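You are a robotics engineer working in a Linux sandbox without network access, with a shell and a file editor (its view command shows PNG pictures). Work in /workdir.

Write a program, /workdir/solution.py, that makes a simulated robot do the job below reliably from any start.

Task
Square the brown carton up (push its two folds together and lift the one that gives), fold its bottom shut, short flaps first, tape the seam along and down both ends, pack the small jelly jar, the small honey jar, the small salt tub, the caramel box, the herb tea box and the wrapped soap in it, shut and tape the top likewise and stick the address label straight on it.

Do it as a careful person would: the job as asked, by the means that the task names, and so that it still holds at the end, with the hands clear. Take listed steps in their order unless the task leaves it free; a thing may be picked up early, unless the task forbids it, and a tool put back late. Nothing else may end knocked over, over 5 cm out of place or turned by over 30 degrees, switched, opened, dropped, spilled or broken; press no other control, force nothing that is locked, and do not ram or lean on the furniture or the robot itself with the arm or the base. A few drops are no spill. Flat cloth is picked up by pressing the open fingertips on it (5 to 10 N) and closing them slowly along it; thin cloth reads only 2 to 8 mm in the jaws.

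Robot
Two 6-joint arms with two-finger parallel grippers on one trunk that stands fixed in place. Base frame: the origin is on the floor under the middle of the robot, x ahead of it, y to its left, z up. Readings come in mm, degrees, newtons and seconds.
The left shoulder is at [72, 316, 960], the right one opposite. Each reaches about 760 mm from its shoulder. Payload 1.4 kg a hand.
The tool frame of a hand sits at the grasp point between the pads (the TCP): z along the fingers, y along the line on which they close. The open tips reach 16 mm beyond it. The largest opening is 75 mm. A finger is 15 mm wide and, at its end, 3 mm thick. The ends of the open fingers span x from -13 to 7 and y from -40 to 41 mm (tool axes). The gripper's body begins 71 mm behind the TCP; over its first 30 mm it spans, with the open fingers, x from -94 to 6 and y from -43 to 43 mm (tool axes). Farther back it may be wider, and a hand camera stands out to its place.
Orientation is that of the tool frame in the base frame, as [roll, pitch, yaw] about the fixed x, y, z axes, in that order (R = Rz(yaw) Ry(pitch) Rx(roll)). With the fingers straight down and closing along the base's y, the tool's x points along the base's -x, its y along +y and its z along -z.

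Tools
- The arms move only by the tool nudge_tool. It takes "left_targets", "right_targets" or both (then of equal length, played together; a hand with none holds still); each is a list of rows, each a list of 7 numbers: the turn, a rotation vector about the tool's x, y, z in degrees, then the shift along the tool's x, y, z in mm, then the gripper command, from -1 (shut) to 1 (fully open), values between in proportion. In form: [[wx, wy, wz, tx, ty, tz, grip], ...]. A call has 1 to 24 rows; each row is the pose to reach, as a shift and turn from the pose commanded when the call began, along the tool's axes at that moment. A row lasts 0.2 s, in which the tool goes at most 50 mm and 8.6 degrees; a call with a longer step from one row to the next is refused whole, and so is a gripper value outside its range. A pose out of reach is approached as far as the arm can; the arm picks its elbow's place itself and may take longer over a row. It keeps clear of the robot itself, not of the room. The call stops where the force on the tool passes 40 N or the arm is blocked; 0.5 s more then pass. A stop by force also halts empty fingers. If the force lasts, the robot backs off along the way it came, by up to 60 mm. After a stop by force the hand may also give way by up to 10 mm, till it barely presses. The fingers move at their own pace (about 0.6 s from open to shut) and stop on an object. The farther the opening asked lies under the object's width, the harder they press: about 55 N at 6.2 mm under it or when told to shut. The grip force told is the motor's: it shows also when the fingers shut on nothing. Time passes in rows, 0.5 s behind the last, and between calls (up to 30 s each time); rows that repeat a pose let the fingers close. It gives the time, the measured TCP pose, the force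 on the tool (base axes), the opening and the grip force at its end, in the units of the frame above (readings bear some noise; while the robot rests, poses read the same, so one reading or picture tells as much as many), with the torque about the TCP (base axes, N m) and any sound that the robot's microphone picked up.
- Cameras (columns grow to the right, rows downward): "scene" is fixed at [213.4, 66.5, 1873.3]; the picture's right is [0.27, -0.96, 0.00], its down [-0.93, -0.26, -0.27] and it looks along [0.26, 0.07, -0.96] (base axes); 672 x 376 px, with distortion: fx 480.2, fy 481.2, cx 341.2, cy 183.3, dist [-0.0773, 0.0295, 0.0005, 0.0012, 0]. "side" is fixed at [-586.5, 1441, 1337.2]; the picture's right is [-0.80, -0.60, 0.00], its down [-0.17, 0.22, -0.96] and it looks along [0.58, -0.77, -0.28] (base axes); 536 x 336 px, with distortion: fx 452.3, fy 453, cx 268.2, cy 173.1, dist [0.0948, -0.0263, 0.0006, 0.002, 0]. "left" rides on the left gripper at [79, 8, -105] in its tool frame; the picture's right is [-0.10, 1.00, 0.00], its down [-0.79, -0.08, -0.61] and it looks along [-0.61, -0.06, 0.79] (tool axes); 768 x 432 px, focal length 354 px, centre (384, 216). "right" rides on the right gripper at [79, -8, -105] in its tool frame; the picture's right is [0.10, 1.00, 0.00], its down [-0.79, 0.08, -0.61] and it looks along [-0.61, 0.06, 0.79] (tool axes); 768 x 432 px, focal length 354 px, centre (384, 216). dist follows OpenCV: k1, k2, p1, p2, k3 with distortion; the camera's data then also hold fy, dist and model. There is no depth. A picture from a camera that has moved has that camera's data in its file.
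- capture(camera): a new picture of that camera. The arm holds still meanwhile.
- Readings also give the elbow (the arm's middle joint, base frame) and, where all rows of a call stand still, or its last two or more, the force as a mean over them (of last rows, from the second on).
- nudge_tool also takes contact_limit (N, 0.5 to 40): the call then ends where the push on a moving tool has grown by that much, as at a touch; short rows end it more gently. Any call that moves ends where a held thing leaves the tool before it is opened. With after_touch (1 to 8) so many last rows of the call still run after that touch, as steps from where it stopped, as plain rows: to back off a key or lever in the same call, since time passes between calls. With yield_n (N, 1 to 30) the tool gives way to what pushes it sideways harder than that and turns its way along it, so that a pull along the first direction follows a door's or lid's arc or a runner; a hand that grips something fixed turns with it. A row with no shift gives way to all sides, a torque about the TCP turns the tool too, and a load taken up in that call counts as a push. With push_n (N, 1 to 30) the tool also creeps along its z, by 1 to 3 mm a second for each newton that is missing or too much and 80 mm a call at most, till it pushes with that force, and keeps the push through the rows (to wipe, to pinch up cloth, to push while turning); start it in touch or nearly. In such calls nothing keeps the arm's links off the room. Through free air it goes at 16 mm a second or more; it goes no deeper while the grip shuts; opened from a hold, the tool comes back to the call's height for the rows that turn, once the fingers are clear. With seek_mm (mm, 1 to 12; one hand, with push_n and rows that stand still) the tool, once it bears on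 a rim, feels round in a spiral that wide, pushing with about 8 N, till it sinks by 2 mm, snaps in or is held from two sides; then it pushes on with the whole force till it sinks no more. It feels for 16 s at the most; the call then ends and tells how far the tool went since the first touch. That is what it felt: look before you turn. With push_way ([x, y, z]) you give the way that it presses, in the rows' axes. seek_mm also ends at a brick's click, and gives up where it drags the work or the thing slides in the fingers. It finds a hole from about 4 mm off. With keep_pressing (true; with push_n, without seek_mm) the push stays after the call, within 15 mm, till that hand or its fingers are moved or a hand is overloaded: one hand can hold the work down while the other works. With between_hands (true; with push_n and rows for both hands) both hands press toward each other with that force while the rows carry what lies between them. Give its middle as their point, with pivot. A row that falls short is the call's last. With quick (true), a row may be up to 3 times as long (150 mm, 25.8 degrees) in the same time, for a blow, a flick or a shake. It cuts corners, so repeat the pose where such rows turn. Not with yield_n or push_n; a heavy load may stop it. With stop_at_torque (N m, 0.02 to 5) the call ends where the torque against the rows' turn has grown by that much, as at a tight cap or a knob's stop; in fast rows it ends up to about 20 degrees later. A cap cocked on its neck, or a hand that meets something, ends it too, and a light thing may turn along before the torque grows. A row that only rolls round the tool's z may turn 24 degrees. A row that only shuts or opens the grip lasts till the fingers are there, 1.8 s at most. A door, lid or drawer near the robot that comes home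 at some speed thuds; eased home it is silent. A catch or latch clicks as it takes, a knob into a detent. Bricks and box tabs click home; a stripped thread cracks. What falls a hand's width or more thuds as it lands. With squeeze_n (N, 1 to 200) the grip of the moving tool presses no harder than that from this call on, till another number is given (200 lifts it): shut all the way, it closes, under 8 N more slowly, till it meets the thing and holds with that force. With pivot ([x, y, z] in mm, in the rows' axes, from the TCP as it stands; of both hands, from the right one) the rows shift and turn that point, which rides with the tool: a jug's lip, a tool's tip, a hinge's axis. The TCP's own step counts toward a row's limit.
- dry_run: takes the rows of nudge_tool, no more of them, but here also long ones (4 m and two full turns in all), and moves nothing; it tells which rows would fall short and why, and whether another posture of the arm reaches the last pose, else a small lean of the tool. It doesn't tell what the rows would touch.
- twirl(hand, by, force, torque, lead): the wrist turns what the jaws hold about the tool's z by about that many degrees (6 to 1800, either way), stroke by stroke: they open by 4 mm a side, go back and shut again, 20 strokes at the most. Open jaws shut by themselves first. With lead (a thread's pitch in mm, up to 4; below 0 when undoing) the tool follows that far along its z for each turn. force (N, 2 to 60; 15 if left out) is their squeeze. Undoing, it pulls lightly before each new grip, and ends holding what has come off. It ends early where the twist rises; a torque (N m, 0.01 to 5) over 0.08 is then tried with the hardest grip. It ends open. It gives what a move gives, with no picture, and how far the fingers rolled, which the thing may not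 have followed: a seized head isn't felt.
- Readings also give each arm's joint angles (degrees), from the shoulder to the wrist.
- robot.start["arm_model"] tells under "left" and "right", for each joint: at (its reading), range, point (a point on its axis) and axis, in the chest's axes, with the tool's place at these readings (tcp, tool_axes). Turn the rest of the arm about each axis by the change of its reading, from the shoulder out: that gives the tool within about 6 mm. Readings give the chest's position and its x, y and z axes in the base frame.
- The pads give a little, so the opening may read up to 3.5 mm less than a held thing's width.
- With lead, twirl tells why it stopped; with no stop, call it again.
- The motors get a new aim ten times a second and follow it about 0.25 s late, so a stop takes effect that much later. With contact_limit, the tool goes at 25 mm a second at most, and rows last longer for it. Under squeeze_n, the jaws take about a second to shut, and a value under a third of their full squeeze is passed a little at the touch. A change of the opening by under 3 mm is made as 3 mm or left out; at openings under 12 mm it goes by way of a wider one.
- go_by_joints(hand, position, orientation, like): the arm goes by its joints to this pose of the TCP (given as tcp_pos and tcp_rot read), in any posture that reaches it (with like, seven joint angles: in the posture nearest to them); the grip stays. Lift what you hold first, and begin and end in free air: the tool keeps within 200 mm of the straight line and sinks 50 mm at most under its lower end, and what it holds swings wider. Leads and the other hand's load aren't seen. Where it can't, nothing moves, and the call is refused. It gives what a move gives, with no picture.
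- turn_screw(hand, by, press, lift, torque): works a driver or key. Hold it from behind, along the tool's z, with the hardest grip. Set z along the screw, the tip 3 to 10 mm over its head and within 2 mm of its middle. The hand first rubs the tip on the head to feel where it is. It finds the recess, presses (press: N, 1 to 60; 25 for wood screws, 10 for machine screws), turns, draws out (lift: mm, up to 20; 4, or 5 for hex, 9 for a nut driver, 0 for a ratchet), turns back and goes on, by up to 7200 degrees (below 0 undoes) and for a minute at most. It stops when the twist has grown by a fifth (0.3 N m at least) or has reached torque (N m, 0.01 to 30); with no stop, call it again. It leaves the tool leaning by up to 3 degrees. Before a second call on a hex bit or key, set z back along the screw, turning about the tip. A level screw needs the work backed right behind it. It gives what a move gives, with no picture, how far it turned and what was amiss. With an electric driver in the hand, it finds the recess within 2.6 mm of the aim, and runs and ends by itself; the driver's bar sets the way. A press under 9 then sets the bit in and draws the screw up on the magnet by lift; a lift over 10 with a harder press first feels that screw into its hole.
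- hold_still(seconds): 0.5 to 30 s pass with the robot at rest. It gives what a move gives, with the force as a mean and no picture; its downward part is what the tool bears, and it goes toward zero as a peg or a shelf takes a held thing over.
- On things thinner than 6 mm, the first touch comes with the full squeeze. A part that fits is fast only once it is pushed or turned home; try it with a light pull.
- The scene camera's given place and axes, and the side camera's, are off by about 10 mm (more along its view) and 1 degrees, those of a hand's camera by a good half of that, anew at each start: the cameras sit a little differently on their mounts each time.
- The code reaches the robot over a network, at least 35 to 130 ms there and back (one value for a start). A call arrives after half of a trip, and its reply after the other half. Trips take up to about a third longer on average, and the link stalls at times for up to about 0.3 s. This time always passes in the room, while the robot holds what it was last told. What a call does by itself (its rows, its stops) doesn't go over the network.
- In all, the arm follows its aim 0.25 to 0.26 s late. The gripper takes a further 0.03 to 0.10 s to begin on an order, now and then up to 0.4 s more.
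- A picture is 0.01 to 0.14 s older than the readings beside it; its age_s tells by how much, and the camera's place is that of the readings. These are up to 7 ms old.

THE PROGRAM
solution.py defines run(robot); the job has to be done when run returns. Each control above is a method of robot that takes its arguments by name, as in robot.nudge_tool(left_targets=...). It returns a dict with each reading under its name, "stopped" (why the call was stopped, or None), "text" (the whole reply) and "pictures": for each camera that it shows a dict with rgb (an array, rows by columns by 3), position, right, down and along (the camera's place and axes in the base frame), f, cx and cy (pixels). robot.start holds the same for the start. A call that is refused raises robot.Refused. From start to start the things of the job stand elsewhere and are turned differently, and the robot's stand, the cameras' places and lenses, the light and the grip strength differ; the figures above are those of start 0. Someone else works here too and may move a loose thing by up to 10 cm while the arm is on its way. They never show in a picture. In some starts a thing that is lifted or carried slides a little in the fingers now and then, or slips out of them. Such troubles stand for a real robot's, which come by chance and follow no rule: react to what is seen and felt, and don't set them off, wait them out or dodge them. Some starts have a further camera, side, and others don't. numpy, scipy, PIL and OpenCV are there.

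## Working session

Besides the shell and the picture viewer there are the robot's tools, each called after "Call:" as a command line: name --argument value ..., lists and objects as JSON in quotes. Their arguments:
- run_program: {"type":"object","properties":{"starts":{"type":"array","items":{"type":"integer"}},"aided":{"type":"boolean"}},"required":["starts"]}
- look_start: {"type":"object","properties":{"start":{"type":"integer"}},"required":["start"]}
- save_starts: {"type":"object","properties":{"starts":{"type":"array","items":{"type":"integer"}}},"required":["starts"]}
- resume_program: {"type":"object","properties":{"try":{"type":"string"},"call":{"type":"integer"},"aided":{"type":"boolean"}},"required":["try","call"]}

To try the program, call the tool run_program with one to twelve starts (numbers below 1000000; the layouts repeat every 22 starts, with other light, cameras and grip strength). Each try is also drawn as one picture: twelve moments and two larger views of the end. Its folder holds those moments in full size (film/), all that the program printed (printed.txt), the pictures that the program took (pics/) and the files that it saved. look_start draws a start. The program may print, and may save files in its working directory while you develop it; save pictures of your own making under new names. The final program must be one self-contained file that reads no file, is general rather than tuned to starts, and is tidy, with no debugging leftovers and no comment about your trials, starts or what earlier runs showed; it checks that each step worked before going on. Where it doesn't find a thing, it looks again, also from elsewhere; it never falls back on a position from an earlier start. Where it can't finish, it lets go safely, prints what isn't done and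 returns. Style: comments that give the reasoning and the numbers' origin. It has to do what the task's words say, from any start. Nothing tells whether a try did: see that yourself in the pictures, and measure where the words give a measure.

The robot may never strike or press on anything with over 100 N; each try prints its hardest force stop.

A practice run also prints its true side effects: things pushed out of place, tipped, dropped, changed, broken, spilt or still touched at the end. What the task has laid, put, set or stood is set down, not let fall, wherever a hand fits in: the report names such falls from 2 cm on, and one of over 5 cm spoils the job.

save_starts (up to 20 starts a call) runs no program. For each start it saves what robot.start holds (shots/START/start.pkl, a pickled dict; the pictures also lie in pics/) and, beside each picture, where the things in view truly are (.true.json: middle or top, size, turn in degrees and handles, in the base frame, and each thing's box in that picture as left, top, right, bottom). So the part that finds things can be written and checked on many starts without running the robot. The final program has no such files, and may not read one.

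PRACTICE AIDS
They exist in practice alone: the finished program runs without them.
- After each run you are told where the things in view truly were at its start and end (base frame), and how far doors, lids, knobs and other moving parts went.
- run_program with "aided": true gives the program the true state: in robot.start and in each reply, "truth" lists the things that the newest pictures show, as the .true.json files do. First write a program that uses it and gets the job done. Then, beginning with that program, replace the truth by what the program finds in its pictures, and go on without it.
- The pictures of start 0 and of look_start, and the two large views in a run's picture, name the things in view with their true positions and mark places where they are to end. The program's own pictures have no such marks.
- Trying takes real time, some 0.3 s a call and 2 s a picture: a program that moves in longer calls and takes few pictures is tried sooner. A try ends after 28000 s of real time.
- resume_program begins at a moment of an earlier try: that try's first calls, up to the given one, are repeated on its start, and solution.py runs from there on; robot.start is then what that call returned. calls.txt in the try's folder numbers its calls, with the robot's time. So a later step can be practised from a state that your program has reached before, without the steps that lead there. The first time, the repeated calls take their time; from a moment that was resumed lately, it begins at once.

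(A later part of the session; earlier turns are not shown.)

```bash
cd /workdir; cat src/d_things.py src/e_survey.py src/f_carry.py
```

```text
# =====================================================================================
# The things of the job. Sizes are measured; colour classes take
# warm = (r - b) / sum, green = (2 g - r - b) / sum and the brightness, all against the table.
# =====================================================================================
def card(warm, green, bright):
    return ramp(warm, 0.04, 0.18)


def lit_card(warm, green, bright):
    return np.clip(warm * bright / 0.22, 0, 1.3)


def brown(warm, green, bright):
    return np.minimum(ramp(warm, 0.05, 0.11), ramp(abs(green), 0.11, 0.07))


def vivid(warm, green, bright):
    return ramp(np.hypot(warm, green), 0.03, 0.17)


def grey(warm, green, bright):
    return np.minimum(ramp(np.hypot(warm, green), 0.07, 0.035), ramp(bright, 1.7, 1.3))


def gold(warm, green, bright):
    return np.minimum(ramp(warm, 0.07, 0.13), ramp(green, 0.045, 0.085))


def amber(warm, green, bright):
    return np.minimum(ramp(warm, 0.15, 0.25), ramp(green, -0.03, 0.01))


def orange(warm, green, bright):
    return np.minimum(ramp(warm, 0.22, 0.3), ramp(abs(green + 0.07), 0.09, 0.05))


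def red(warm, green, bright):
    return ramp(green, -0.12, -0.22)


def blue(warm, green, bright):
    return ramp(warm, -0.05, -0.16)


def leaf(warm, green, bright):
    return ramp(green - warm, 0.03, 0.13)


def white(warm, green, bright):
    return np.minimum(ramp(bright, 0.95, 1.65), ramp(np.hypot(warm, green), 0.13, 0.07))


def dark(warm, green, bright):
    return np.minimum(ramp(bright, 0.9, 0.7), ramp(warm, 0.0, -0.06))


LONG, SHORT, FLAP, CARD = 220.0, 150.0, 76.0, 4.0
HALF = SHORT / 2 + CARD  # from the seam to a long wall's outside
RIM = {'a': 47.0, 'n': 50.5}  # the flaps' creases over the walls' middle: short and long flaps
FLAPS = ('a+', 'a-', 'n+', 'n-')


class Carton(Thing):
    """x: the walls' middle (2), the long walls' heading, the walls' angle (90 is square), 4 flap angles.

    a runs along the long walls and n across them; a flap is named by the side that it hangs on.
    Lying on a long wall or on end, it has the flaps at work toward the robot; otherwise they are on top.
    """
    spread = V(25, 25, 10, 10, 6, 6, 6, 6)
    reaches, enough = (20, 14, 10, 7, 5, 3), (0.45, 60)

    def __init__(self, x, state):
        super().__init__('carton', card, np.array(x, float))
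        self.state = state  # 'lying', 'on flaps', 'on end' or 'upright'

    def placed(self, x):
        """The middle and the axes: along the long walls, across them, toward the flaps at work."""
        a = toward(x[2])
        if self.state == 'lying':
            return V(x[0], x[1], TABLE + CARD + SHORT / 2 * sind(x[3])), a, Z, np.cross(a, Z)
        if self.state == 'on end':
            return V(x[0], x[1], TABLE + CARD + LONG / 2), Z, np.cross(Z, a), -a
        return V(x[0], x[1], TABLE + RIM['n'] + (FLAP if self.state == 'on flaps' else CARD)), a, np.cross(Z, a), Z

    def panels(self, x):
        """Blocks for the walls, the flaps at work and the other flaps."""
        middle, a, n, w = self.placed(x)
        d = n * sind(x[3]) + a * cosd(x[3])
        walls, flaps, lower = [], [], []
        for key, angle in zip(FLAPS, x[4:]):
            sign, rim = (1 if key[1] == '+' else -1), RIM[key[0]]
            run, length, shift = (d, SHORT, a * LONG / 2) if key[0] == 'a' else (a, LONG, d * SHORT / 2)
            out = np.cross(run, w)
            out = out * np.sign(out @ shift) * sign
            wall = middle + sign * shift + out * CARD / 2
            walls.append(block(wall, (length / 2, rim, CARD / 2), np.c_[run, w, out]))
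            for group, up, t in ((flaps, w, angle), (lower, -w, 90 * (self.state in ('on end', 'upright')))):
                reach, face = up * cosd(t) - out * sind(t), up * sind(t) + out * cosd(t)
                hinge = wall + up * rim - out * CARD / 2
                group.append(block(hinge + reach * FLAP / 2 + face * CARD / 2,
                                   (length / 2 - 3, FLAP / 2, CARD / 2), np.c_[run, reach, face]))
        return walls, flaps, lower

    def parts(self, x):
        return [corners(b) for group in self.panels(x) for b in group]

    def blocks(self):
        return sum(self.panels(self.x), [])

    @property
    def yaws(self):
        return self.x[2] + np.arange(-48, 49, 8)

    def probes(self):
        walls, flaps, lower = self.panels(np.r_[0, 0, 0, self.x[3:]])
        inside = np.concatenate([corners(block(b[0], b[1] * V(.8, .7, 0), b[2]))[::2] for b in walls + lower])
        outside = np.concatenate([corners(b) for b in walls]) * V(1.35, 1.45, 0)
        if self.state == 'lying':
            outside = grid((-145, 145), (-100, 0, 100), [0])
        if self.state == 'on end':
            outside = grid((-110, -40, 30), (-115, 115), [220])
        return [(inside - Z * TABLE, card, 1), (outside[::4 if len(outside) > 8 else 1], card, 0)]

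    @property
    def top(self):
        """The middle of the face that the shut flaps make."""
        return self.placed(self.x)[0] + Z * (RIM['n'] + 2)

    def expect(self, **angles):
        """Sets flap angles, named far (a+), near (a-), left (n+) and right (n-)."""
        for name, angle in angles.items():
            self.x[4 + ('far', 'near', 'left', 'right').index(name)] = angle


class Sheet(Thing):
    """The upper faces of the flat carton. Its cut edges lie in shadow, so these give the sharper outline."""
    spread = V(40, 40, 10)
    reaches, enough = (20, 14, 8, 5, 3), (0.3, 60)
    yaws = np.arange(-150, -29, 6)

    def __init__(self, x=None):
        super().__init__('flat carton', lit_card, x)

    def parts(self, x):
        a = toward(x[2])  # to the right; the short wall lies on the left and slopes down to its fold
        faces = []
        for u0, u1, w0, w1 in ((-185, -35, -47, 47), (-35, 185, -50.5, 50.5), (-182, -39, 47, 123),
                               (-182, -39, -123, -47), (-31, 181, 50.5, 126.5), (-31, 181, -126.5, -50.5)):
            faces.append(np.array([V(x[0], x[1], TABLE + 13 + min(u + 35, 0) * 0.035) + a * u + np.cross(Z, a) * w
                                   for u in (u0, u1) for w in (w0, w1)]))
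        return faces

    def blocks(self):
        return [block(self.p + Z * 7, (185, 127, 7), rot(Z, self.x[2]))]

    def probes(self):
        inside = grid(np.linspace(-165, 165, 6), np.linspace(-108, 108, 4), [10])
        outside = np.r_[grid((-205, 205), (-90, 0, 90), [5]), grid(np.linspace(-150, 150, 4), (-147, 147), [5])]
        return [(inside, card, 1), (outside, card, 0)]


def ring(radius, z, count=8):
    return toward(np.arange(count) * 360 / count) * radius + Z * z


def local(x, points):
    """Points given in a thing's own axes (heights over the table), in the base frame."""
    return V(x[0], x[1], TABLE) + np.asarray(points, float) @ rot(Z, x[2]).T


# Length, width and height, whether it is round, the colour of its top and that of its sides.
GOODS = {'herb tea box': (V(50, 50, 64), False, leaf, leaf), 'jelly jar': (V(52, 52, 62), True, gold, red),
         'salt tub': (V(50, 50, 60), True, brown, blue), 'caramel box': (V(52, 40, 60), False, vivid, orange),
         'honey jar': (V(52, 52, 62), True, gold, amber), 'soap': (V(54, 42, 34), False, white, None)}


class Item(Thing):
    def __init__(self, name):
        self.size, self.round, self.top, self.side = GOODS[name]
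        super().__init__(name, vivid if self.side else white)
        self.weight = 1.5 if self.round else 0.7
        self.turns = (0,) if self.round else range(0, 90 if self.size[0] == self.size[1] else 180, 30)

    def solid(self, x):
        length, width, height = self.size
        if self.round:
            return local(x, np.r_[ring(width / 2, 0, 20), ring(width / 2, height - 12, 20), ring(24, height, 20)])
        return local(x, grid((-length / 2, length / 2), (-width / 2, width / 2), (0, height)))

    def parts(self, x):
        # The soap's sides are as grey as the table: only its top stands out.
        return [self.solid(x) if self.side else self.solid(x)[1::2]]

    def bulk(self):
        return [self.solid(self.x)]

    def blocks(self):
        return [block(self.p + Z * self.size[2] / 2, self.size / 2, rot(Z, self.x[2]))]

    def probes(self):
        height = self.size[2]
        return [(ring(13, height, 6), self.top, 1), (ring(50, height), self.top, 0), (ring(60, 0), grey, 1)] \
            + [(ring(20, 12), self.side, 1)] * bool(self.side)


class Gun(Thing):
    """x: the middle of the handle and the heading from there toward the roller. It lies on its side."""
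    AXIS = 29.0  # the height of its middle plane
    yaws = np.arange(0, 360, 8)

    def __init__(self, x=None):
        super().__init__('tape gun', vivid, x)

    def parts(self, x):
        handle = np.r_[grid((-55, 69), (-12, 12), (17, 43)), grid((-55, 69), (-8, 8), (13, 47))]
        return [local(x, handle), local(x, np.r_[ring(53.5, 4, 24), ring(53.5, 55, 24)] + V(132, 25, 0))]

    def bulk(self):
        return self.parts(self.x) + [local(self.x, grid((190, 247), (-46, 0), (4, 54)))]

    def blocks(self):
        return [block(local(self.x, middle), half, rot(Z, self.x[2])) for middle, half in
                (((10, 0, 29), (66, 12, 17)), ((133, 20, 29), (54, 59, 29)), ((215, -23, 29), (33, 24, 29)))]

    def probes(self):
        return [(grid((-45, 0, 45), [0], [38]), red, 1), (ring(22, 54, 6) + V(133, 25, 0), red, 1),
                (np.r_[grid((-45, 0, 45), (-30, 30), [38]), ring(47, 54) + V(133, 25, 0)], red, 0)]


class Label(Thing):
    """x: the label's middle on its feeder, and the heading from its free end to its far end."""
    HEIGHT = 75.0
    yaws = np.arange(-60, 61, 8)

    def __init__(self):
        super().__init__('label', white)

    def parts(self, x):
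        return [local(x, grid((-57, 57), (-38, 38), [self.HEIGHT]))]

    def bulk(self):
        return [corners(b) for b in self.blocks()]

    def blocks(self):
        return [block(local(self.x, (26, 0, 37.5)), (59, 60, 37.5), rot(Z, self.x[2])),
                block(local(self.x, (-40, 0, 74)), (17, 38, 1), rot(Z, self.x[2]))]

    def probes(self):
        return [(grid((-50, -15, 15, 50), (-30, 30), [self.HEIGHT]), white, 1),
                (np.r_[grid((-5, 30, 65), (-49, 49), [self.HEIGHT]), grid([70], (-25, 0, 25), [self.HEIGHT])], dark, 1)]


class Board(Thing):
    """The card of instructions, 410 x 300, which leans back by 30 degrees. x: its foot's middle and facing."""
    yaws = np.arange(-16, 17, 4)
    LEAN = rot(Y, 30)

    def __init__(self):
        super().__init__('instruction board', brown)

    def face(self, points):
        return V(*[(0, -u, w) for u, w in points]) @ self.LEAN.T + Z * 8

    def parts(self, x):
        return [local(x, self.face([(u, w) for u in (-205, 205) for w in (0, 300)]))]

    def blocks(self):
        return [block(local(self.x, self.face([(0, 150)])[0] + X * 40), (40, 205, 150), rot(Z, self.x[2]) @ self.LEAN)]

    def probes(self):
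        drawn = [(u + d, w) for u, w in ((-152, 213), (-52, 222), (48, 226), (148, 228), (-150, 128), (-52, 138),
                                         (48, 120), (-100, 32), (100, 62)) for d in (-15, 15)]
        blank = [(u, w) for u in (-105, 0, 100) for w in (130, 225)] + [(u, w) for u in (-150, -50, 50, 150)
                                                                        for w in (90, 178)] + [(0, 50), (150, 135)]
        return [(self.face(drawn), brown, 1), (self.face(blank), brown, 0)]

    def bulk(self):
        return []

    def confirm(self, views, others, pose):
        self.x = pose
        return self.score > 0.3


def locate(views, thing, others, near=None, within=130):
    """Searches the table, or the part round `near`, and fits the best match. Tells whether it is convincing."""
    step = 10
    xs, ys = (np.arange(230, 960, step), np.arange(-650, 800, step)) if near is None else \
        (np.arange(c - within, c + within + 1, step) for c in near[:2])
    poses, score = search(views, thing.probes(), xs, ys, thing.yaws,
                          [b for o in others if o is not thing and o.x is not None for b in o.blocks()])
    before, trials = thing.x, [(False, 0, 0, thing.x)]
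    for _ in range(3):
        pose, thing.score = poses[score.argmax()], score.max()
        if thing.score < 0.015 or max(trial[:2] for trial in trials) > (True, thing.enough[0] + 0.12):
            break
        for turn in thing.turns:
            thing.x = before
            trials.append((thing.confirm(views, others, pose + Z * turn), thing.support, thing.found, thing.x))
        score = score * (norm((poses - pose) * V(1, 1, 2 * (len(thing.yaws) > 1))) > 40)
    good, thing.support, thing.found, x = max(trials, key=lambda trial: trial[:2])
    thing.x = x if good else before
    return good


def find_fence(views):
    """The y at which the grey table ends on the right. A fence may stand right there."""
    ys = np.arange(-440, -800, -10.0)
    points = grid(np.arange(430, 800, 20), ys, [TABLE]).reshape(-1, len(ys), 3)
    total, count = (a.sum(0) for a in sightings(views, grey, points))
    share = total / (count + 1)
    return ys[np.cumsum(share - 0.45).argmax()]
# =====================================================================================
# Looking round. The hands take pictures of the flat carton from very different postures:
# as it must come out at one place in all of them, they tell each arm's errors.
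# =====================================================================================
# Postures of the right hand, which the left one takes mirrored: TCP, then lean ahead, lean aside, spin, yaw.
REST = (240, -330, 990, 5, 0, 0, 0)
NEAR, FAR = (310, -350, 975, -6, 0, 0, -8), (400, -320, 960, 5, 10, -35, 0)
WIDE, WIDE_FAR = (310, -500, 990, 0, 0, 0, -35), (420, -480, 980, 10, 0, -20, -20)  # the left side has no fence
SIDEWAYS, AHEAD, ROLLED = (350, -290, 935, 0, 40, 30, 0), (290, -300, 980, 40, -10, 20, 0), (340, -300, 950, 40, 20, 100, 0)
ACROSS, OVER, BEYOND = (350, -30, 910, 30, 40, -30, 0), (330, -40, 920, 20, -20, 30, 0), (490, -40, 950, 40, 10, 90, 0)
WATCH = (300, -240, 1000, 25, 0, 0, 48)  # shows the middle of the table and doesn't hide it from above
ROUND = ((WIDE, NEAR), (WIDE_FAR, FAR), (SIDEWAYS, ACROSS), (ROLLED, OVER), (ROLLED, BEYOND), (AHEAD, ROLLED),
         (OVER, ROLLED), (BEYOND, AHEAD), (ACROSS, SIDEWAYS), (NEAR, REST))


def posture(arm, numbers):
    x, y, z, ahead, aside, spin, yaw = numbers
    return V(x, y * arm.side, z), tool(ahead, aside * arm.side, spin * arm.side, yaw * arm.side)


def rest(bot, *arms, grip=None):
    """Takes the hands out of the way of the work and of the scene camera."""
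    for arm in arms or bot.arms:
        if norm(arm.aim[0] - posture(arm, REST)[0]) > 5:
            bot.go(arm, *posture(arm, REST), grip)


def look_round(bot):
    views = []
    for pair in ((REST, REST),) + ROUND:
        moved = [arm for arm, new in zip(bot.arms, pair) if norm(arm.aim[0] - posture(arm, new)[0]) > 5]
        bot.move_both(*[(*posture(arm, new), 1) for arm, new in zip(bot.arms, pair)], by_joints=True)
        views += [bot.look(arm) for arm in moved + [None] * (not views)]
    return views


def calibrate(bot, views, things, reaches):
    fit(views, things, bot.things, reaches, calibrate=True)
    for view in views:
        view.place()


def survey(bot, views):
    for arm in bot.arms:
        find_mount(arm, [v for v in views if v.arm is arm])
    for view in views:
        view.place()
    bot.carton = Sheet()
    poses, score = search(views[:5], bot.carton.probes(), np.arange(250, 720, 12), np.arange(-350, 400, 12), Sheet.yaws)
    if score.max() < 0.25:
        raise Failed('the flat carton is not to be seen')
    bot.carton.x = poses[score.argmax()]
    bot.things = [bot.carton]
    calibrate(bot, views, bot.things, (40, 30, 20, 12))
    calibrate(bot, views, bot.things, (8, 5, 3))
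    bot.board, bot.gun, bot.label, bot.items = Board(), Gun(), Label(), [Item(name) for name in GOODS]
    for thing in [bot.board, bot.gun, bot.label] + bot.items:
        locate(views, thing, bot.things)
        bot.things.append(thing)
    calibrate(bot, views, [t for t in bot.things if t is not bot.board and t.x is not None], (4, 3, 3))
    bot.fence = find_fence(views)
    bot.room.append(block((600, bot.fence - 100, 1000), (900, 100, 1000)))
    for thing in bot.things:
        if thing.x is None and thing is not bot.board:
            look_for(bot, thing, views, bot.arms)
    bot.gun_home = None
    # The table reaches at least as near to the robot as what lies on it.
    bot.edge = min(corners(bot.carton.blocks()[0])[:, 0].min() + 15, min(item.p[0] for item in bot.items) - 30)


def watch(bot, *arms):
    """Takes the hands to where they see the work."""
    for arm in arms:
        if norm(arm.aim[0] - posture(arm, WATCH)[0]) > 5:
            bot.go(arm, *posture(arm, WATCH), 1)


def look_for(bot, thing, views, arms):
    """Searches the whole table for a thing, with more and more pictures from these arms."""
    for pair in ((WATCH, WATCH), (WIDE, NEAR), (WIDE_FAR, FAR), (SIDEWAYS, ACROSS)):
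        for arm in arms:
            bot.go(arm, *posture(arm, pair[arm is bot.right]), 1)
        views = views + [bot.look(camera) for camera in (None, *arms)]
        if locate(views, thing, bot.things):
            return
    raise Failed(f'the {thing.name} is not to be seen')


def follow(bot, thing, *cameras):
    """Finds a thing afresh, as it may have been moved, and tells how far.

    A camera is an arm, or None for the scene. If the arms had to go and look for it, the answer is infinite.
    """
    before = thing.x
    views = [bot.look(camera) for camera in cameras]
    if not thing.confirm(views, bot.things, before[:3]) or thing.support < thing.enough[0] + 0.12:
        thing.x = before
        views += [bot.look(camera) for camera in (None, *bot.arms) if camera not in cameras]
        if not locate(views, thing, bot.things, before):
            look_for(bot, thing, [], [arm for arm in cameras if arm])
            return np.inf
    return norm(thing.x[:2] - before[:2])


def hover(bot, thing, poses, grip, point=0 * X, also=()):
    """Takes hands to their poses(), which depend on where the thing is, and looks from there until it has stayed put."""
    for _ in range(4):
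        for arm, pose in poses().items():
            bot.go(arm, *pose, grip, point=point)
        if follow(bot, thing, None, *poses(), *also) < 20:
            return
    raise Failed(f'the {thing.name} does not stay in its place')
# =====================================================================================
# Carrying the goods
# =====================================================================================
PINCH = V(-3, 0, 6)  # the middle of what the pads touch in a shallow grip
DEPTH = 15.0  # how far under a thing's top that point goes


def grips(item):
    """Tool axes that close level on the item: from all sides, leaning about the closing line."""
    headings = np.arange(0, 360, 15) if item.round else item.x[2] + np.arange(0, 360, 90)
    return np.array([tool(lean, yaw=h) for h in headings for lean in (0, -10, 10, -20, 20, 30, 40, 50)])


def rate_grips(bot, arm, item, Rs, p):
    """The merit of coming down with these tool axes on the item as it would stand at p."""
    tcps = (p + Z * (item.size[2] - DEPTH) - Rs @ PINCH)[:, None] + V(0 * Z, 65 * Z)
    merit = bot.rate(arm, tcps, Rs[:, None], 75, bot.obstacles(item), 8, False, weight=3)
    return merit + 12 * (-Rs[:, 2, 2] - 1)


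def width_in(item, R):
    return item.size[1] if item.round else abs(R[:, 1] @ rot(Z, item.x[2])) @ item.size


def take(bot, arm, item, choose):
    """Picks the item up with the tool axes that choose() gives for it as it stands."""
    for _ in range(4):
        R, yaw = choose(), item.x[2]
        bot.go(arm, item.p + Z * (item.size[2] + 55), R, 1, point=PINCH)
        if follow(bot, item, arm) > 25 or not item.round and abs(wrap(item.x[2] - yaw, 90)) > 20:
            continue
        R = R if item.round else rot(Z, wrap(item.x[2] - yaw, 90)) @ R
        p, width = item.p + Z * (item.size[2] - DEPTH), width_in(item, R)
        bot.play({arm: arm.plan([(p + Z * 40, R), (p + Z * 15,), (p,)], PINCH, step=20)})
        if arm.at(PINCH)[2] < p[2] + 8:  # otherwise a finger stands on something
            # Thin cartons are spoilt by a hard grip; glass is heavier and takes more.
            bot.play({arm: arm.plan([(None, None, -1)])}, squeeze_n=25 if item.round else 12)
            if abs(arm.gap - width + 1) < 6:
                arm.load = item.weight, PINCH + R.T @ Z * (DEPTH - item.size[2] / 2)
                arm.held, item.grasp = V((*(PINCH + R.T @ Z * (27 + DEPTH - item.size[2])), 27)), (R, item.x[2])
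                bot.move(arm, p + Z * 80, point=PINCH, step=25)
                if arm.gap > width - 8:
                    bot.things.remove(item)
                    return
                arm.load = arm.held = None
        bot.play({arm: arm.plan([(None, None, 1), (p + Z * 80,)], PINCH)})
    raise Failed(f'the {item.name} could not be picked up')


def put(bot, arm, item, p, R, rise=70):
    """Sets the held item down at p with the tool at R. Tells whether it stayed in the hand that long."""
    width, grip = width_in(item, item.grasp[0]), p + Z * (item.size[2] - DEPTH)
    bot.go(arm, grip + Z * rise, R, point=PINCH)
    held = arm.gap > width - 8
    if held:
        bot.play({arm: arm.plan([(grip + Z * 15,)], PINCH, step=25) + arm.plan([(grip,)], PINCH, rows=1)})
        held = arm.gap > width - 8
    arm.load = arm.held = None
    bot.play({arm: arm.plan([(None, None, opening(min(75, width + 12)))])}, squeeze_n=200)
    bot.move(arm, grip + Z * rise, point=PINCH, step=25)
    item.x = V(p[0], p[1], item.grasp[1] + heading(R @ item.grasp[0].T @ X))
    bot.things.append(item)
    return held


def hand_for(bot, item):
    return bot.left if item.round else bot.right


def easiest(bot, items):
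    """Of these items the one that leaves the hand most room, or a neighbour that has to go first."""
    def merit(item):
        return rate_grips(bot, hand_for(bot, item), item, grips(item), item.p).max()

    best = max(items, key=merit)
    if merit(best) > 12:
        return best
    return max([item for item in bot.items if item in bot.things and norm(item.p - best.p) < 110], key=merit)


def set_aside(bot, item, zone):
    """Moves an item to a free place outside the zone where the upright hand reaches it well."""
    arm = hand_for(bot, item)
    spots = grid(np.arange(max(bot.edge + 60, 290), 620, 15), np.arange(bot.fence + 85, 660, 15), [TABLE])
    out = norm((spots - base(arm.side)) * LEVEL)
    room = distance(spots + Z * 30, bot.obstacles(item))
    merit = np.minimum(room, 85) + np.minimum(distance(spots, zone) - 40, 0) * 3 - 0.02 * norm(spots - item.p) \
        - np.maximum(out - 450, 0) * 0.5 - np.maximum(270 - out, 0)
    spot = spots[merit.argmax()]
    turns = np.array([rot(Z, turn) for turn in range(-90, 91, 15)])

    def places(R):
        return rate_grips(bot, arm, item, turns @ R, spot) - 0.02 * abs(np.arange(-90, 91, 15))

    def choose():
        Rs = grips(item)
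        merit = rate_grips(bot, arm, item, Rs, item.p)
        return Rs[max(merit.argsort()[-10:], key=lambda i: merit[i] + places(Rs[i]).max())]

    take(bot, arm, item, choose)
    put(bot, arm, item, spot, turns[places(item.grasp[0]).argmax()] @ item.grasp[0])


def clear_for(bot, arm, poses, gap=75):
    """Sets aside the goods that this arm would meet at these poses."""
    zone = [block(middle * LEVEL + Z * TABLE, (radius, radius, 99)) for pose in poses
            for middle, radius in zip(*arm.balls(arm.reach(*pose)[0], gap)) if middle[2] - radius < TABLE + 70]
    for item in bot.items:
        if zone and item in bot.things and distance(item.p, zone) < 28:
            set_aside(bot, item, zone + work_zone(bot)[2:])
```

```bash
cd /workdir; cat src/g_open.py src/h_fold.py
```

```text
# =====================================================================================
# Making room, squaring the carton up and standing it on its top flaps
# =====================================================================================
def fixtures(bot):
    return bot.obstacles(bot.carton, *bot.items)


def rim(half_length, half_width, z):
    u, w = np.linspace(-half_length, half_length, 9), np.linspace(-half_width, half_width, 7)
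    return np.r_[grid(u, w[[0, -1]], [z]), grid(u[[0, -1]], w, [z])]


def flap_grip(carton, side=-1):
    """Where and how the left hand holds the near short flap, or the right hand the right long one.

    It leans along the flap, so that it can do so before and after a quarter turn, and holds so far
    toward one corner that the fingers' flared roots stay clear of the flap at the other.
    """
    flap, off, lean = (1, 43, 35) if side < 0 else (3, 15, 15)
    middle, _, axes = carton.panels(carton.x)[1][flap]
    run, reach, face = axes.T
    return middle + reach * 31 - run * off, frame(-reach * cosd(lean) - run * sind(lean), -side * face)


def choose_places(bot):
    """Where the flat carton is squared, and where it stands for its bottom, for packing and for its top.

    Standing, the seam has to run at about -29 degrees: then the gun reaches both ends and the left hand still
    fits beside it. Each place is the one near the best for the arms that the fixtures and the table's edge leave.
    """
    L, R, blocks = bot.left, bot.right, fixtures(bot)

    def rate(arm, poses, gap):
        merit = bot.rate(arm, V(*[p for p, _ in poses])[:, None], V(*[A for _, A in poses])[:, None], gap, blocks,
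                         other=((), ()))
        return merit + 2 * np.minimum(merit - 20, 0)

    def room(xs, points, enough):
        gaps = V(*[distance(local(x, points), blocks[1:]).min() for x in xs])
        return np.minimum(gaps, enough) + 10 * np.minimum(gaps - 12, 0)

    xs = grid(np.arange(420, 541, 15), np.arange(-125, 41, 15), (-114, -106, -98, -90, -82))
    merit = room(xs, np.r_[rim(185, 127, 10), rim(140, 90, 10)], 25) - 0.06 * norm((xs - V(470, -70, -94)) * V(1, 1, 3))
    merit -= np.maximum(0, bot.edge + 70 + 185 * abs(cosd(xs[:, 2])) - xs[:, 0])
    for arm, A, at, gap in ((L, tool(5, -35), (-205, 0, 25), 0), (R, tool(5), (205, 0, 25), 0),
                            (R, tool(25, -10), (10, 0, 142), 0), (R, tool(22, 35), (-70, 0, 125), 75)):
        merit += rate(arm, [(local(x, at + rot(Z, 90) @ A @ -TIP), rot(Z, x[2] + 90) @ A) for x in xs], gap)
    merit += rate(L, [flap_grip(Carton((*local(x, -65 * X)[:2], x[2], 82, 0, 0, 0, 0), 'lying')) for x in xs], 20)
    bot.flat_place, bot.places = xs[merit.argmax()], {}
    xs = grid(np.arange(420, 541, 10), np.arange(-75, 61, 10), (-25, -29, -33, -37))
    free = room(xs, rim(130, 82, 40), 45) - 0.6 * np.maximum(0, bot.edge + 115 - xs[:, 0])
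    for job, state, best in (('bottom', 'on flaps', (450, -25, -29)), ('packing', 'upright', (460, 5, -33)),
                             ('top', 'upright', (500, -35, -29))):
        cartons = [Carton((*x, 90, 0, 0, 0, 0), state) for x in xs]
        merit = free - 0.12 * norm((xs - best) * V(1, 1, 6)) + rate(L, [flap_grip(c) for c in cartons], 20)
        if job == 'packing':
            merit += 0.3 * rate(R, [flap_grip(c, 1) for c in cartons], 20)
        else:
            merit += sum(rate(R, [gun_hand(c, along, DOWN, angle) for c in cartons], 24) for along, angle in ((END, 96), (-END, 38)))
            merit -= 2 * np.maximum(0, 0.15 * xs[:, 1] - xs[:, 2] - 31)
        bot.places[job] = xs[merit.argmax()]


def drag_way(bot):
    """Poses of the sheet from where it lies to its place, bent round what stands in the way."""
    t, blocks = np.linspace(0, 1, 9)[:, None], fixtures(bot)[1:]
    straight = bot.carton.x + (bot.flat_place - bot.carton.x) * t

    def merit(bend):
        room = V(*[distance(local(x, rim(185, 127, 10)), blocks).min() for x in straight + 4 * t * (1 - t) * bend])
        return np.minimum(room, 15).sum() - 0.1 * norm(bend * V(1, 1, 3))

    return straight + 4 * t * (1 - t) * max(grid((-50, -25, 0, 25), (-40, 0, 40), (-10, 0, 10)), key=merit)


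def work_zone(bot, way=()):
    """Where no goods may stand: the sheet's way, the hands at its folds, and the carton as it is swung round."""
    zone = [block(local(x, 0 * X), (190, 132, 99), rot(Z, x[2])) for x in way]
    zone.append(block(local(bot.flat_place, (-35, 0, 0)), (265, 135, 99), rot(Z, bot.flat_place[2])))
    zone.append(block(local(bot.flat_place, (-185, -200, 0)), (55, 100, 99), rot(Z, bot.flat_place[2])))
    return zone + [block(local(x, 0 * X), (125, 125, 99), rot(Z, turn)) for x in bot.places.values() for turn in (0, 30, 60)]


def make_room(bot):
    zone = work_zone(bot, drag_way(bot))
    for _ in range(12):
        items = [item for item in bot.items if distance(item.p, zone) < 30]
        if not items:
            return
        set_aside(bot, easiest(bot, items), zone)


def drag(bot):
    """Slides the sheet to its place under two fingertips. They press with 5 N, which takes 1.6 N to drag."""
    sheet, spots = bot.carton, V((-85, -25, 12), (85, -25, 13))
    for _ in range(4):
        watch(bot, *bot.arms)
        follow(bot, sheet, None, *bot.arms)
        if norm((sheet.x - bot.flat_place) * V(1, 1, 3)) < 25:
            return
        make_room(bot)
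        paths = V(*[local(x, spots) for x in drag_way(bot)]).swapaxes(0, 1)
        for arm, path in zip(bot.arms, paths):
            Rs = V(*[tool(ahead, 12 * arm.side, yaw=yaw * arm.side) for ahead in range(0, 50, 10) for yaw in (0, 20)])
            merit = bot.rate(arm, path[None] - (Rs @ TIP)[:, None], Rs[:, None], 0, fixtures(bot)) - 10 * Rs[:, 0, 2]
            bot.go(arm, path[0] + Z * 50, Rs[merit.argmax()], -1, point=TIP)
        if follow(bot, sheet, None, *bot.arms) > 25:
            continue
        bot.move_both(*[(path[0] + Z * 5,) for path in paths], point=TIP, step=20)
        plans = {}
        for arm, path in zip(bot.arms, paths):
            pulls = [(b, None, None, 1.6 * (b - a) / max(norm(b - a), 2) - 5 * Z) for a, b in zip(path, path[1:])]
            plans[arm] = arm.plan([(path[0], None, None, -5 * Z)] + pulls + [(None, None, None, -5 * Z)], TIP, rows=2)
        bot.play(plans)
        bot.move_both(*[(path[-1] + Z * 70, None, None, 0 * X) for path in paths], point=TIP, rows=4)
    raise Failed('the flat carton could not be slid into reach')


CAP = V(-3, -10, 2)  # where a corner of the carton sits between the open fingers


def open_tube(bot):
    """Pushes the folds together and lifts the right one, which gives, up and over to the hinges' limit.

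    The folds are round and only give when the left finger bears low on its fold and the right one high.
    The left finger is the stop; the right one pushes along the diagonal, ever less as the tube opens.
    """
    L, R, sheet = bot.left, bot.right, bot.carton
    for _ in range(3):
        a, yaw = toward(sheet.x[2]), sheet.x[2] + 90
        stop = sheet.p - a * 185
        bot.go(L, stop - a * 22 + Z * 50, tool(5, -35, yaw=yaw), -1, point=TIP)
        bot.go(R, stop + a * 392 + Z * 50, tool(5, yaw=yaw), -1, point=TIP)
        if follow(bot, sheet, None, L, R) < 8:
            break
    a = toward(sheet.x[2])
    stop = sheet.p - a * 185

    def corner(angle):
        return stop + a * (LONG + SHORT * cosd(angle)) + Z * (CARD + SHORT * sind(angle))

    def push(angle, force, offset, left_axes=None, right_axes=None, point=TIP):
        diagonal = unit(stop - corner(angle)) * force
        bot.play({L: L.plan([(None, left_axes, None, -diagonal * LEVEL - Z)], TIP, rows=4),
                  R: R.plan([(corner(angle) + offset, right_axes, None, diagonal)], point, rows=4)})

    bot.move_both((stop - a * 15 + Z * 5,), (stop + a * 385 + Z * 2,), point=TIP, rows=3)
    bot.move_both((stop - a * 3 + Z * 5, None, None, 3 * a - 2 * Z),
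                  (stop + a * 373 + Z * 2, None, None, -3 * a - Z), point=TIP, rows=3)
    bot.move_both((None, None, None, 12 * a - 3 * Z), (None, None, None, -12 * a - Z), point=TIP, rows=3)
    bot.move(R, stop + a * 373 + Z * 25, force=-12 * a, point=TIP, rows=3)
    for force in (17, 21, 25):
        bot.move_both((None, None, None, force * a - 3 * Z), (None, None, None, -force * a), point=TIP, rows=2)
    for angle, force in ((13, 18), (22, 14), (32, 12), (45, 9), (60, 7), (75, 5), (90, 4), (100, 3)):
        push(angle, force, 4 * a - 10 * Z, tool(5, -max(35, angle - 62), yaw=yaw), tool(5 + angle / 5, -angle / 10, yaw=yaw))
        st(bot)
    # The card springs back to about 50 degrees. From there the open fingers cap the corner and press it right over.
    bot.play({R: R.plan([(corner(angle) + 4 * a - 10 * Z, None, None, 0 * X) for angle in (85, 70, 55, 40)]
                        + [(corner(40) + 30 * a + 40 * Z,)], TIP, step=15)})
    st(bot)
    bot.move(R, corner(48) + 30 * a + 40 * Z, tool(15, 35, yaw=yaw), 1, point=CAP)
    bot.move(R, corner(48) + 4 * a + 4 * Z, point=CAP, step=15)
    for angle, force in ((60, 5), (75, 4), (90, 3)):
        push(angle, force, 4 * a + 4 * Z, point=CAP)
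    bot.play({L: L.plan([(None, None, None, a - Z)], TIP, rows=4),
              R: R.plan([(corner(105) + 4 * a + 4 * Z, None, None, -a - 7 * Z)], CAP, rows=4)})
    clear = stop - a * 90 + Z * 130
    bot.move(L, clear, L.reaching(tool(5, -30, yaw=yaw), clear, point=TIP), force=0 * X, point=TIP)
    bot.play({R: R.plan([(corner(angle) + 4 * a + 4 * Z, tool(22, 35, yaw=yaw), None, -8 * Z) for angle in (120, 135)],
                        CAP, step=10)})
    st(bot)
    bot.call('hold_still', seconds=15)  # the creases take a set with time
    bot.play({R: R.plan([(corner(angle) + 4 * a + 4 * Z, None, None, 0 * X) for angle in (120, 105, 90)]
                        + [(corner(85) + 50 * a + 60 * Z,)], CAP, step=10)})
    tube = Carton((*(stop + a * (LONG / 2 + 12))[:2], sheet.x[2], 80, 0, 0, 0, 0), 'lying')
    bot.things[0] = bot.carton = tube
    watch(bot, L, R)
    follow(bot, tube, None, L, R)


def seize_flap(bot, arm):
    carton = bot.carton

    def above():
        grip, R = flap_grip(carton, arm.side)
        up = carton.placed(carton.x)[3]
        return {arm: (grip + up * 55 + Z * 130 * (1 - up[2]), rot(R[:, 1], 15) @ R if up[2] < 1 else R)}

    for _ in range(3):
        hover(bot, carton, above, 0.2, also=[bot.other(arm)])
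        (grip, R), w = flap_grip(carton, arm.side), carton.placed(carton.x)[3]
        bot.move(arm, grip + w * 42 + Z * 12 * (1 - w[2]), rot(R[:, 1], 8 * (1 - w[2]) + 1e-6) @ R)
        bot.move(arm, grip, R, step=12)
        bot.play({arm: arm.plan([(None, None, -1)])}, squeeze_n=200)
        if 1 < arm.gap < 8:
            return
        let_go(bot, arm)
    raise Failed('the flap was missed')


def let_go(bot, arm):
    """Opens the fingers on a flap and draws them off it."""
    bot.move(arm, grip=0, force=0 * X)
    clear = arm.aim[0] + bot.carton.placed(bot.carton.x)[3] * 50
    bot.move(arm, clear, arm.reaching(arm.aim[1], clear), step=25)


def stand(bot, arm, place, state):
    """The hand takes a flap and swings the carton to this place, with the flaps at work on top."""
    carton = bot.carton
    seize_flap(bot, arm)
    (grip, R), middle = flap_grip(carton, arm.side), carton.placed(carton.x)[0]
    arm.load = 1.2, R.T @ (middle - grip)
    goal = Carton(np.r_[place, carton.x[3:]], state)
    turn, ways = rotvec(flap_grip(goal, arm.side)[1] @ R.T), []
    end, bulk = goal.placed(goal.x)[0], np.concatenate(carton.parts(carton.x)) - middle
    for t in np.linspace(0, 1, 6):
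        T = rv(turn * t)
        p = (middle + (end - middle) * t) * LEVEL + Z * (TABLE + 25 - 15 * t - (bulk @ T[2]).min())
        ways.append((p + T @ (grip - middle), T @ R))
    bot.play({arm: arm.plan(ways, step=25, turn=5)})
    arm.load = None
    bot.move(arm, end + T @ (grip - middle) - Z * 3, step=8)
    bot.move(arm, *arm.pose())  # wherever it has come down, the hand neither carries nor presses it
    bot.things[0] = bot.carton = goal


def slide(bot, place):
    """The left hand takes the near flap and slides the carton to this place, which takes up to 5 N when it is full."""
    L, carton = bot.left, bot.carton
    seize_flap(bot, L)
    for _ in range(4):
        change = place - carton.x[:3]
        if norm(change * V(1, 1, 4)) < 20:
            return
        (p, R), middle = L.pose(), carton.p
        bot.creep(L, [(middle + change * LEVEL * t + T @ (p - middle), T @ R, None, 0 * X)
                      for t in np.linspace(0, 1, 3 + int(norm(change * V(1, 1, 4)) / 15))[1:]
                      for T in [rot(Z, change[2] * t)]], 0 * X, most=8, rows=2)
        bot.move(L, *L.pose(), force=0 * X)
        carton.x[:3] = place
        follow(bot, carton, None, bot.right)
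# =====================================================================================
# Folding the four flaps that are on top. The empty carton slides at under 1 N, so one hand
# always takes up what the other pushes. Flaps spring back to about 0.6 of how far they went,
# which is why each is held until the next one lies over it.
# =====================================================================================
TORQUE = {'a': 0.27, 'n': 0.4}  # N m that bend a short and a long flap


def crease(carton, key):
    """The middle of a flap's crease, the way out of the carton there, and the way along the crease."""
    middle, half, axes = carton.panels(carton.x)[0][FLAPS.index(key)]
    run, up, out = axes.T
    return middle + up * half[1] - out * CARD / 2, out, run


def on_flap(carton, key, angle, radius, over=4, along=0):
    hinge, out, run = crease(carton, key)
    return hinge + radius * (Z * cosd(angle) - out * sind(angle)) + over * (out * cosd(angle) + Z * sind(angle)) + along * run


def slope(out, R):
    """How far the hand's outline leans over a flap that it pushes inward, from the vertical."""
    roots = grid((-80, 2), (-26, 26), [-66]) @ R.T
    return np.degrees(np.arctan2(-roots @ out, roots[:, 2]).max())


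def plough(carton, key, R, angle, along=0):
    """The fingertip's place and push with which the hand's outline holds a flap's edge at this angle."""
    out = crease(carton, key)[1]
    lean = max(slope(out, R), angle)
    radius = FLAP * cosd(lean - angle) if lean > angle else FLAP - 17
    return (on_flap(carton, key, angle, FLAP, along=along) - 17 * (Z * cosd(lean) - out * sind(lean)),
            -(out * cosd(lean) + Z * sind(lean)) * TORQUE[key[0]] * 1000 / radius)


def astride(carton, lean, twist=0):
    """Tool axes that close across the left long flap, which is bent in by `twist`, with the tips leant ahead."""
    _, out, run = crease(carton, 'n+')
    return frame((out * sind(twist) - Z * cosd(twist)) * cosd(lean) + run * sind(lean), out * cosd(twist) + Z * sind(twist))


def inner_tip(gap):
    return TIP - Y * (max(gap, 4) / 2 + 1.5)


def lift(bot, *arms, height=90):
    plans = {}
    for arm in arms:
        p, R = arm.aim
        plans[arm] = arm.plan([(p + Z * height, arm.reaching(R, p + Z * height), None, 0 * X)], step=30)
    bot.play(plans)


def pusher(arm, carton, key, along, tilt, az, camera):
    """Tool axes, given against the seam's heading, for a push from over this flap's edge to where it lies flat."""
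    return arm.reaching(leaning(tilt, carton.x[2] + az, carton.x[2] + camera), on_flap(carton, key, 0, 95, 22, along),
                        on_flap(carton, key, 90, 57, 0, along), point=TIP)


def press_down(bot, arm, height, point=TIP, most=15):
    """Bears on harder until the point, which is aimed lower, is down at this height.

    Tells whether it presses there, give or take the 7 mm by which the arm's place is in doubt.
    """
    for _ in range(4):
        if arm.at(point)[2] > height:
            bot.creep(arm, [(None,) * 4], point, most=most)
    return arm.at(point)[2] <= height + 7 and arm.felt(point)[2] < -2


def fold_far(bot):
    """The right hand ploughs the far flap in while the left one holds the near flap.

    The flap's corner rubs on a long flap until it has wedged the walls square. In the empty
    carton it is overbent, so that it rests low enough to keep them so.
    """
    L, R, carton = bot.left, bot.right, bot.carton
    deepest = 118 if carton.state == 'on flaps' else 104
    for _ in range(3):
        hover(bot, carton, lambda: {R: (on_flap(carton, 'a+', 0, 120, 35), pusher(R, carton, 'a+', 0, 40, 55, -96))}, -1, TIP)
        A = R.aim[1]
        bot.move(R, plough(carton, 'a+', A, -12)[0] + Z * 3, A, point=TIP, step=25)
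        bot.creep(R, [(p, None, None, f * min(0.8, 0.3 + angle / 30)) for angle in np.linspace(0, deepest, 10)
                      for p, f in [plough(carton, 'a+', A, angle)]],
                  answer=lambda push: L.plan([(None, None, None, -0.7 * push * LEVEL)], rows=1))
        down = press_down(bot, R, carton.top[2] - 6)
        st(bot)
        bot.play({R: R.plan([(plough(carton, 'a+', A, 70)[0] + Z * 5, None, None, 0 * X), (hook(carton, A)[0] + Z * 30,)],
                            TIP, rows=2), L: L.plan([(None, None, None, 0 * X)], rows=3)})
        if down:
            return carton.expect(far=0.6 * deepest - 8)
    raise Failed('the far flap did not fold')


def hook(carton, R):
    """The right fingertip's place and push as a backstop over the far crease."""
    hinge, out, _ = crease(carton, 'a+')
    lean = slope(out, R)
    return hinge + 3 * out + 2 * Z - 20 * (Z * cosd(lean) - out * sind(lean)), -3 * (out + Z * np.tan(np.radians(lean)))


def fold_near(bot):
    """The left hand stands astride the left long flap and sweeps the near flap down with its inner finger.

    The push is level and the hand nearly upright at first: a hand that leans into its push ducks and jams.
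    It ends leaning and near the crease, so that its palm stays behind the end of the long flap.
    """
    L, R, carton = bot.left, bot.right, bot.carton
    hinge, out, run = crease(carton, 'a-')
    hinge, tip = hinge + 14 * run, inner_tip(75)
    bot.move(L, grip=0)
    lift(bot, L, height=50)
    bot.move(L, hinge + out * 20 + Z * 100, astride(carton, 15), 1, point=tip, by_joints=True)
    stop, hold = hook(carton, R.aim[1])
    bot.play({L: L.plan([(hinge + out * 14 + Z * 56,)], tip, rows=3), R: R.plan([(stop, None, None, 0.2 * hold)], TIP, rows=3)})
    # Inward and up from the crease (mm), lean, push inward and down (N):
    steps = ((0, 56, 15, 2, 0), (14, 55, 15, 3.3, 0), (30, 51, 15, 3.5, .8), (42, 46, 15, 3.3, 1.5), (47, 36, 21, 3, 2.5),
             (48, 25, 28, 2.5, 3.5), (47, 15, 35, 1.5, 5), (44, 8, 41, .5, 6.5), (41, 3, 46, 0, 7))
    bot.creep(L, [(hinge - out * d + Z * h, astride(carton, lean), None, -out * level - Z * down)
                  for d, h, lean, level, down in steps], tip,
              answer=lambda push: R.plan([(None, None, None, hold * np.clip(-push @ out / 3.3, 0.2, 1.5))], TIP, rows=1))
    down = press_down(bot, L, hinge[2] + 9, tip)  # the leaning finger's heel is 7 mm under its middle
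    st(bot)
    bot.play({R: R.plan([(stop + Z * 30, None, None, 0 * X), (on_flap(carton, 'a+', 45, 60, 6),)], TIP, rows=2)})
    bot.creep(R, [(on_flap(carton, 'a+', angle, 60), None, None, -4 * Z * (angle > 70)) for angle in (62, 76, 88, 97)])
    down &= press_down(bot, R, hinge[2] + 3)
    carton.expect(near=90, far=90)
    st(bot)
    if not down:
        raise Failed('the short flaps did not fold')


def twist_left(bot):
    """The left hand shuts on the left long flap and twists it in, until it keeps the short ones down by itself."""
    L, R, carton = bot.left, bot.right, bot.carton
    hinge, out, run = crease(carton, 'a-')
    spot, push, rows = hinge - out * 41 + Z * 3, Z * L.pushing[2], []
    for gap, across, twist in ((62, 30, 3), (50, 44, 6), (40, 55, 8), (40, 55, 8), (33, 58, 16), (27, 61, 24), (20, 65, 32),
                               (13, 68, 41), (7, 70, 49), (0, 70, 57)):
        rows += L.plan([(spot + run * across, astride(carton, 46, twist), opening(gap), push)], inner_tip(gap), rows=1)
    bot.play({L: rows})
    st(bot)
    carton.expect(left=57)
    lift(bot, R)
    bot.move(L, spot + run * 70, astride(carton, 46, 33), point=inner_tip(0))
    carton.expect(left=33, far=86)
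    if not 1 < L.gap < 12:
        raise Failed('the long flap is not in the fingers')


def fold_long(bot):
    """Folds the right long flap against the left hand's hold, then the left one."""
    L, R, carton = bot.left, bot.right, bot.carton
    A, held_at, placed = pusher(R, carton, 'n-', 40, 20, 10, -146), L.pose(), carton.x.copy()
    bot.go(R, plough(carton, 'n-', A, 0, 40)[0] + Z * 35 + crease(carton, 'n-')[1] * 12, A, -1, point=TIP)
    hinge, out, run = crease(carton, 'n-')
    bot.move(R, hinge + run * 40 + out * 18 + Z * 60, point=TIP, step=25)

    def ways():
        # Inward and up from the crease (mm), push inward and down (N):
        for d, h, level, down in ((-8, 60, 2, 1), (3, 59, 4.5, 2.5), (16, 56, 5.5, 3.5), (29, 51, 6, 4), (41, 42, 5.5, 5),
                                  (50, 30, 4.5, 6.5), (55, 17, 3, 7.5), (57, 6, 1.5, 9), (57, 2, 0, 12)):
            p, B = L.pose()  # the carton goes with the hand that holds it
            turn = rotvec(B @ held_at[1].T)[2]
            carton.x[:3] = (p + rot(Z, turn) @ (placed[:3] - held_at[0])) * LEVEL + Z * (placed[2] + turn)
            hinge, out, run = crease(carton, 'n-')
            yield hinge + run * 40 - out * d + Z * h, None, None, -out * level - Z * down

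    # The left hand answers as if it reached to where the push is: that takes up its torque too.
    bot.creep(R, ways(), most=16, answer=lambda push: L.plan([(None, None, None, -0.85 * push * LEVEL)],
                                                             (R.at(TIP) - L.aim[0]) @ L.aim[1], rows=1))
    st(bot)
    carton.expect(right=92, left=28)
    bot.move(L, grip=opening(25), force=0 * X, rows=3)
    bot.move(L, L.aim[0] - L.aim[1][:, 2] * 70)
    A = pusher(L, carton, 'n+', -50, 50, 11, -158)
    bot.go(L, plough(carton, 'n+', A, 28, -50)[0] + Z * 35 + crease(carton, 'n+')[1] * 8, A, -1, point=TIP)
    bot.creep(L, [(p, None, None, f * np.clip((angle - 20) / 30, 0, 0.8)) for angle in (18, 32, 46, 60, 73, 85, 92)
                  for p, f in [plough(carton, 'n+', A, angle, -50)]])
    st(bot)
    down = max(arm.at(TIP)[2] for arm in bot.arms) < carton.top[2] + 14
    lift(bot, L, R)
    carton.expect(left=51, right=51, far=88, near=88)
    if not down:
        raise Failed('the long flaps did not fold')


def astray(carton, place):
    return norm((carton.x[:3] - place) * V(1, 1, 5))


def shove(bot, place):
    """Pushes the folded carton to its place with a fingertip, each time on the spot of wall that lies farthest out."""
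    carton = bot.carton
    spots = V(*[(along, side * HALF, carton.placed(carton.x)[0][2] - TABLE - 12) for along in (-80, 80) for side in (-1, 1)])
    spots = np.r_[spots, spots[:2] * Z + V(-X, X) * (LONG / 2 + CARD)]
    for _ in range(9):
        if astray(carton, place) < 22:
            return
        ps, inwards = local(carton.x, spots), V(Y, -Y, Y, -Y, X, -X) @ rot(Z, carton.x[2]).T
        depths = ((local(place, spots) - ps) * inwards).sum(1)
        p, inward, depth = (part[depths.argmax()] for part in (ps, inwards, depths))
        Rs = V(*[leaning(tilt, heading(inward) + az, camera) for tilt in (30, 45, 60) for az in range(-60, 61, 30)
                 for camera in range(0, 360, 30)])
        there = bot.obstacles(carton) + Carton(np.r_[carton.x[:2] + inward[:2] * depth, carton.x[2:]], carton.state).blocks()
        merits = {arm: bot.rate(arm, (p - inward * 20 - Rs @ TIP)[:, None], Rs[:, None], 0, bot.obstacles())
                  + bot.rate(arm, (p + inward * depth - Rs @ TIP)[:, None], Rs[:, None], 0, there, 10) for arm in bot.arms}
        arm = max(merits, key=lambda arm: merits[arm].max())
        bot.go(arm, p - inward * 20, Rs[merits[arm].argmax()], -1, point=TIP)
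        bot.creep(arm, [(p + inward * d, None, None, 0 * X) for d in (*np.arange(0, depth, 12), depth, depth)], most=7)
        bot.move(arm, p + inward * (depth - 20), force=0 * X, point=TIP, rows=3)
        carton.x[:2] += inward[:2] * depth / 2
        watch(bot, arm)
        follow(bot, carton, None, *bot.arms)
    if astray(carton, place) > 40:
        raise Failed('the carton could not be pushed into place')


def fold(bot):
    fold_far(bot)
    fold_near(bot)
    twist_left(bot)
    follow(bot, bot.carton, None)
    fold_long(bot)
    watch(bot, *bot.arms)
    follow(bot, bot.carton, None, *bot.arms)
```

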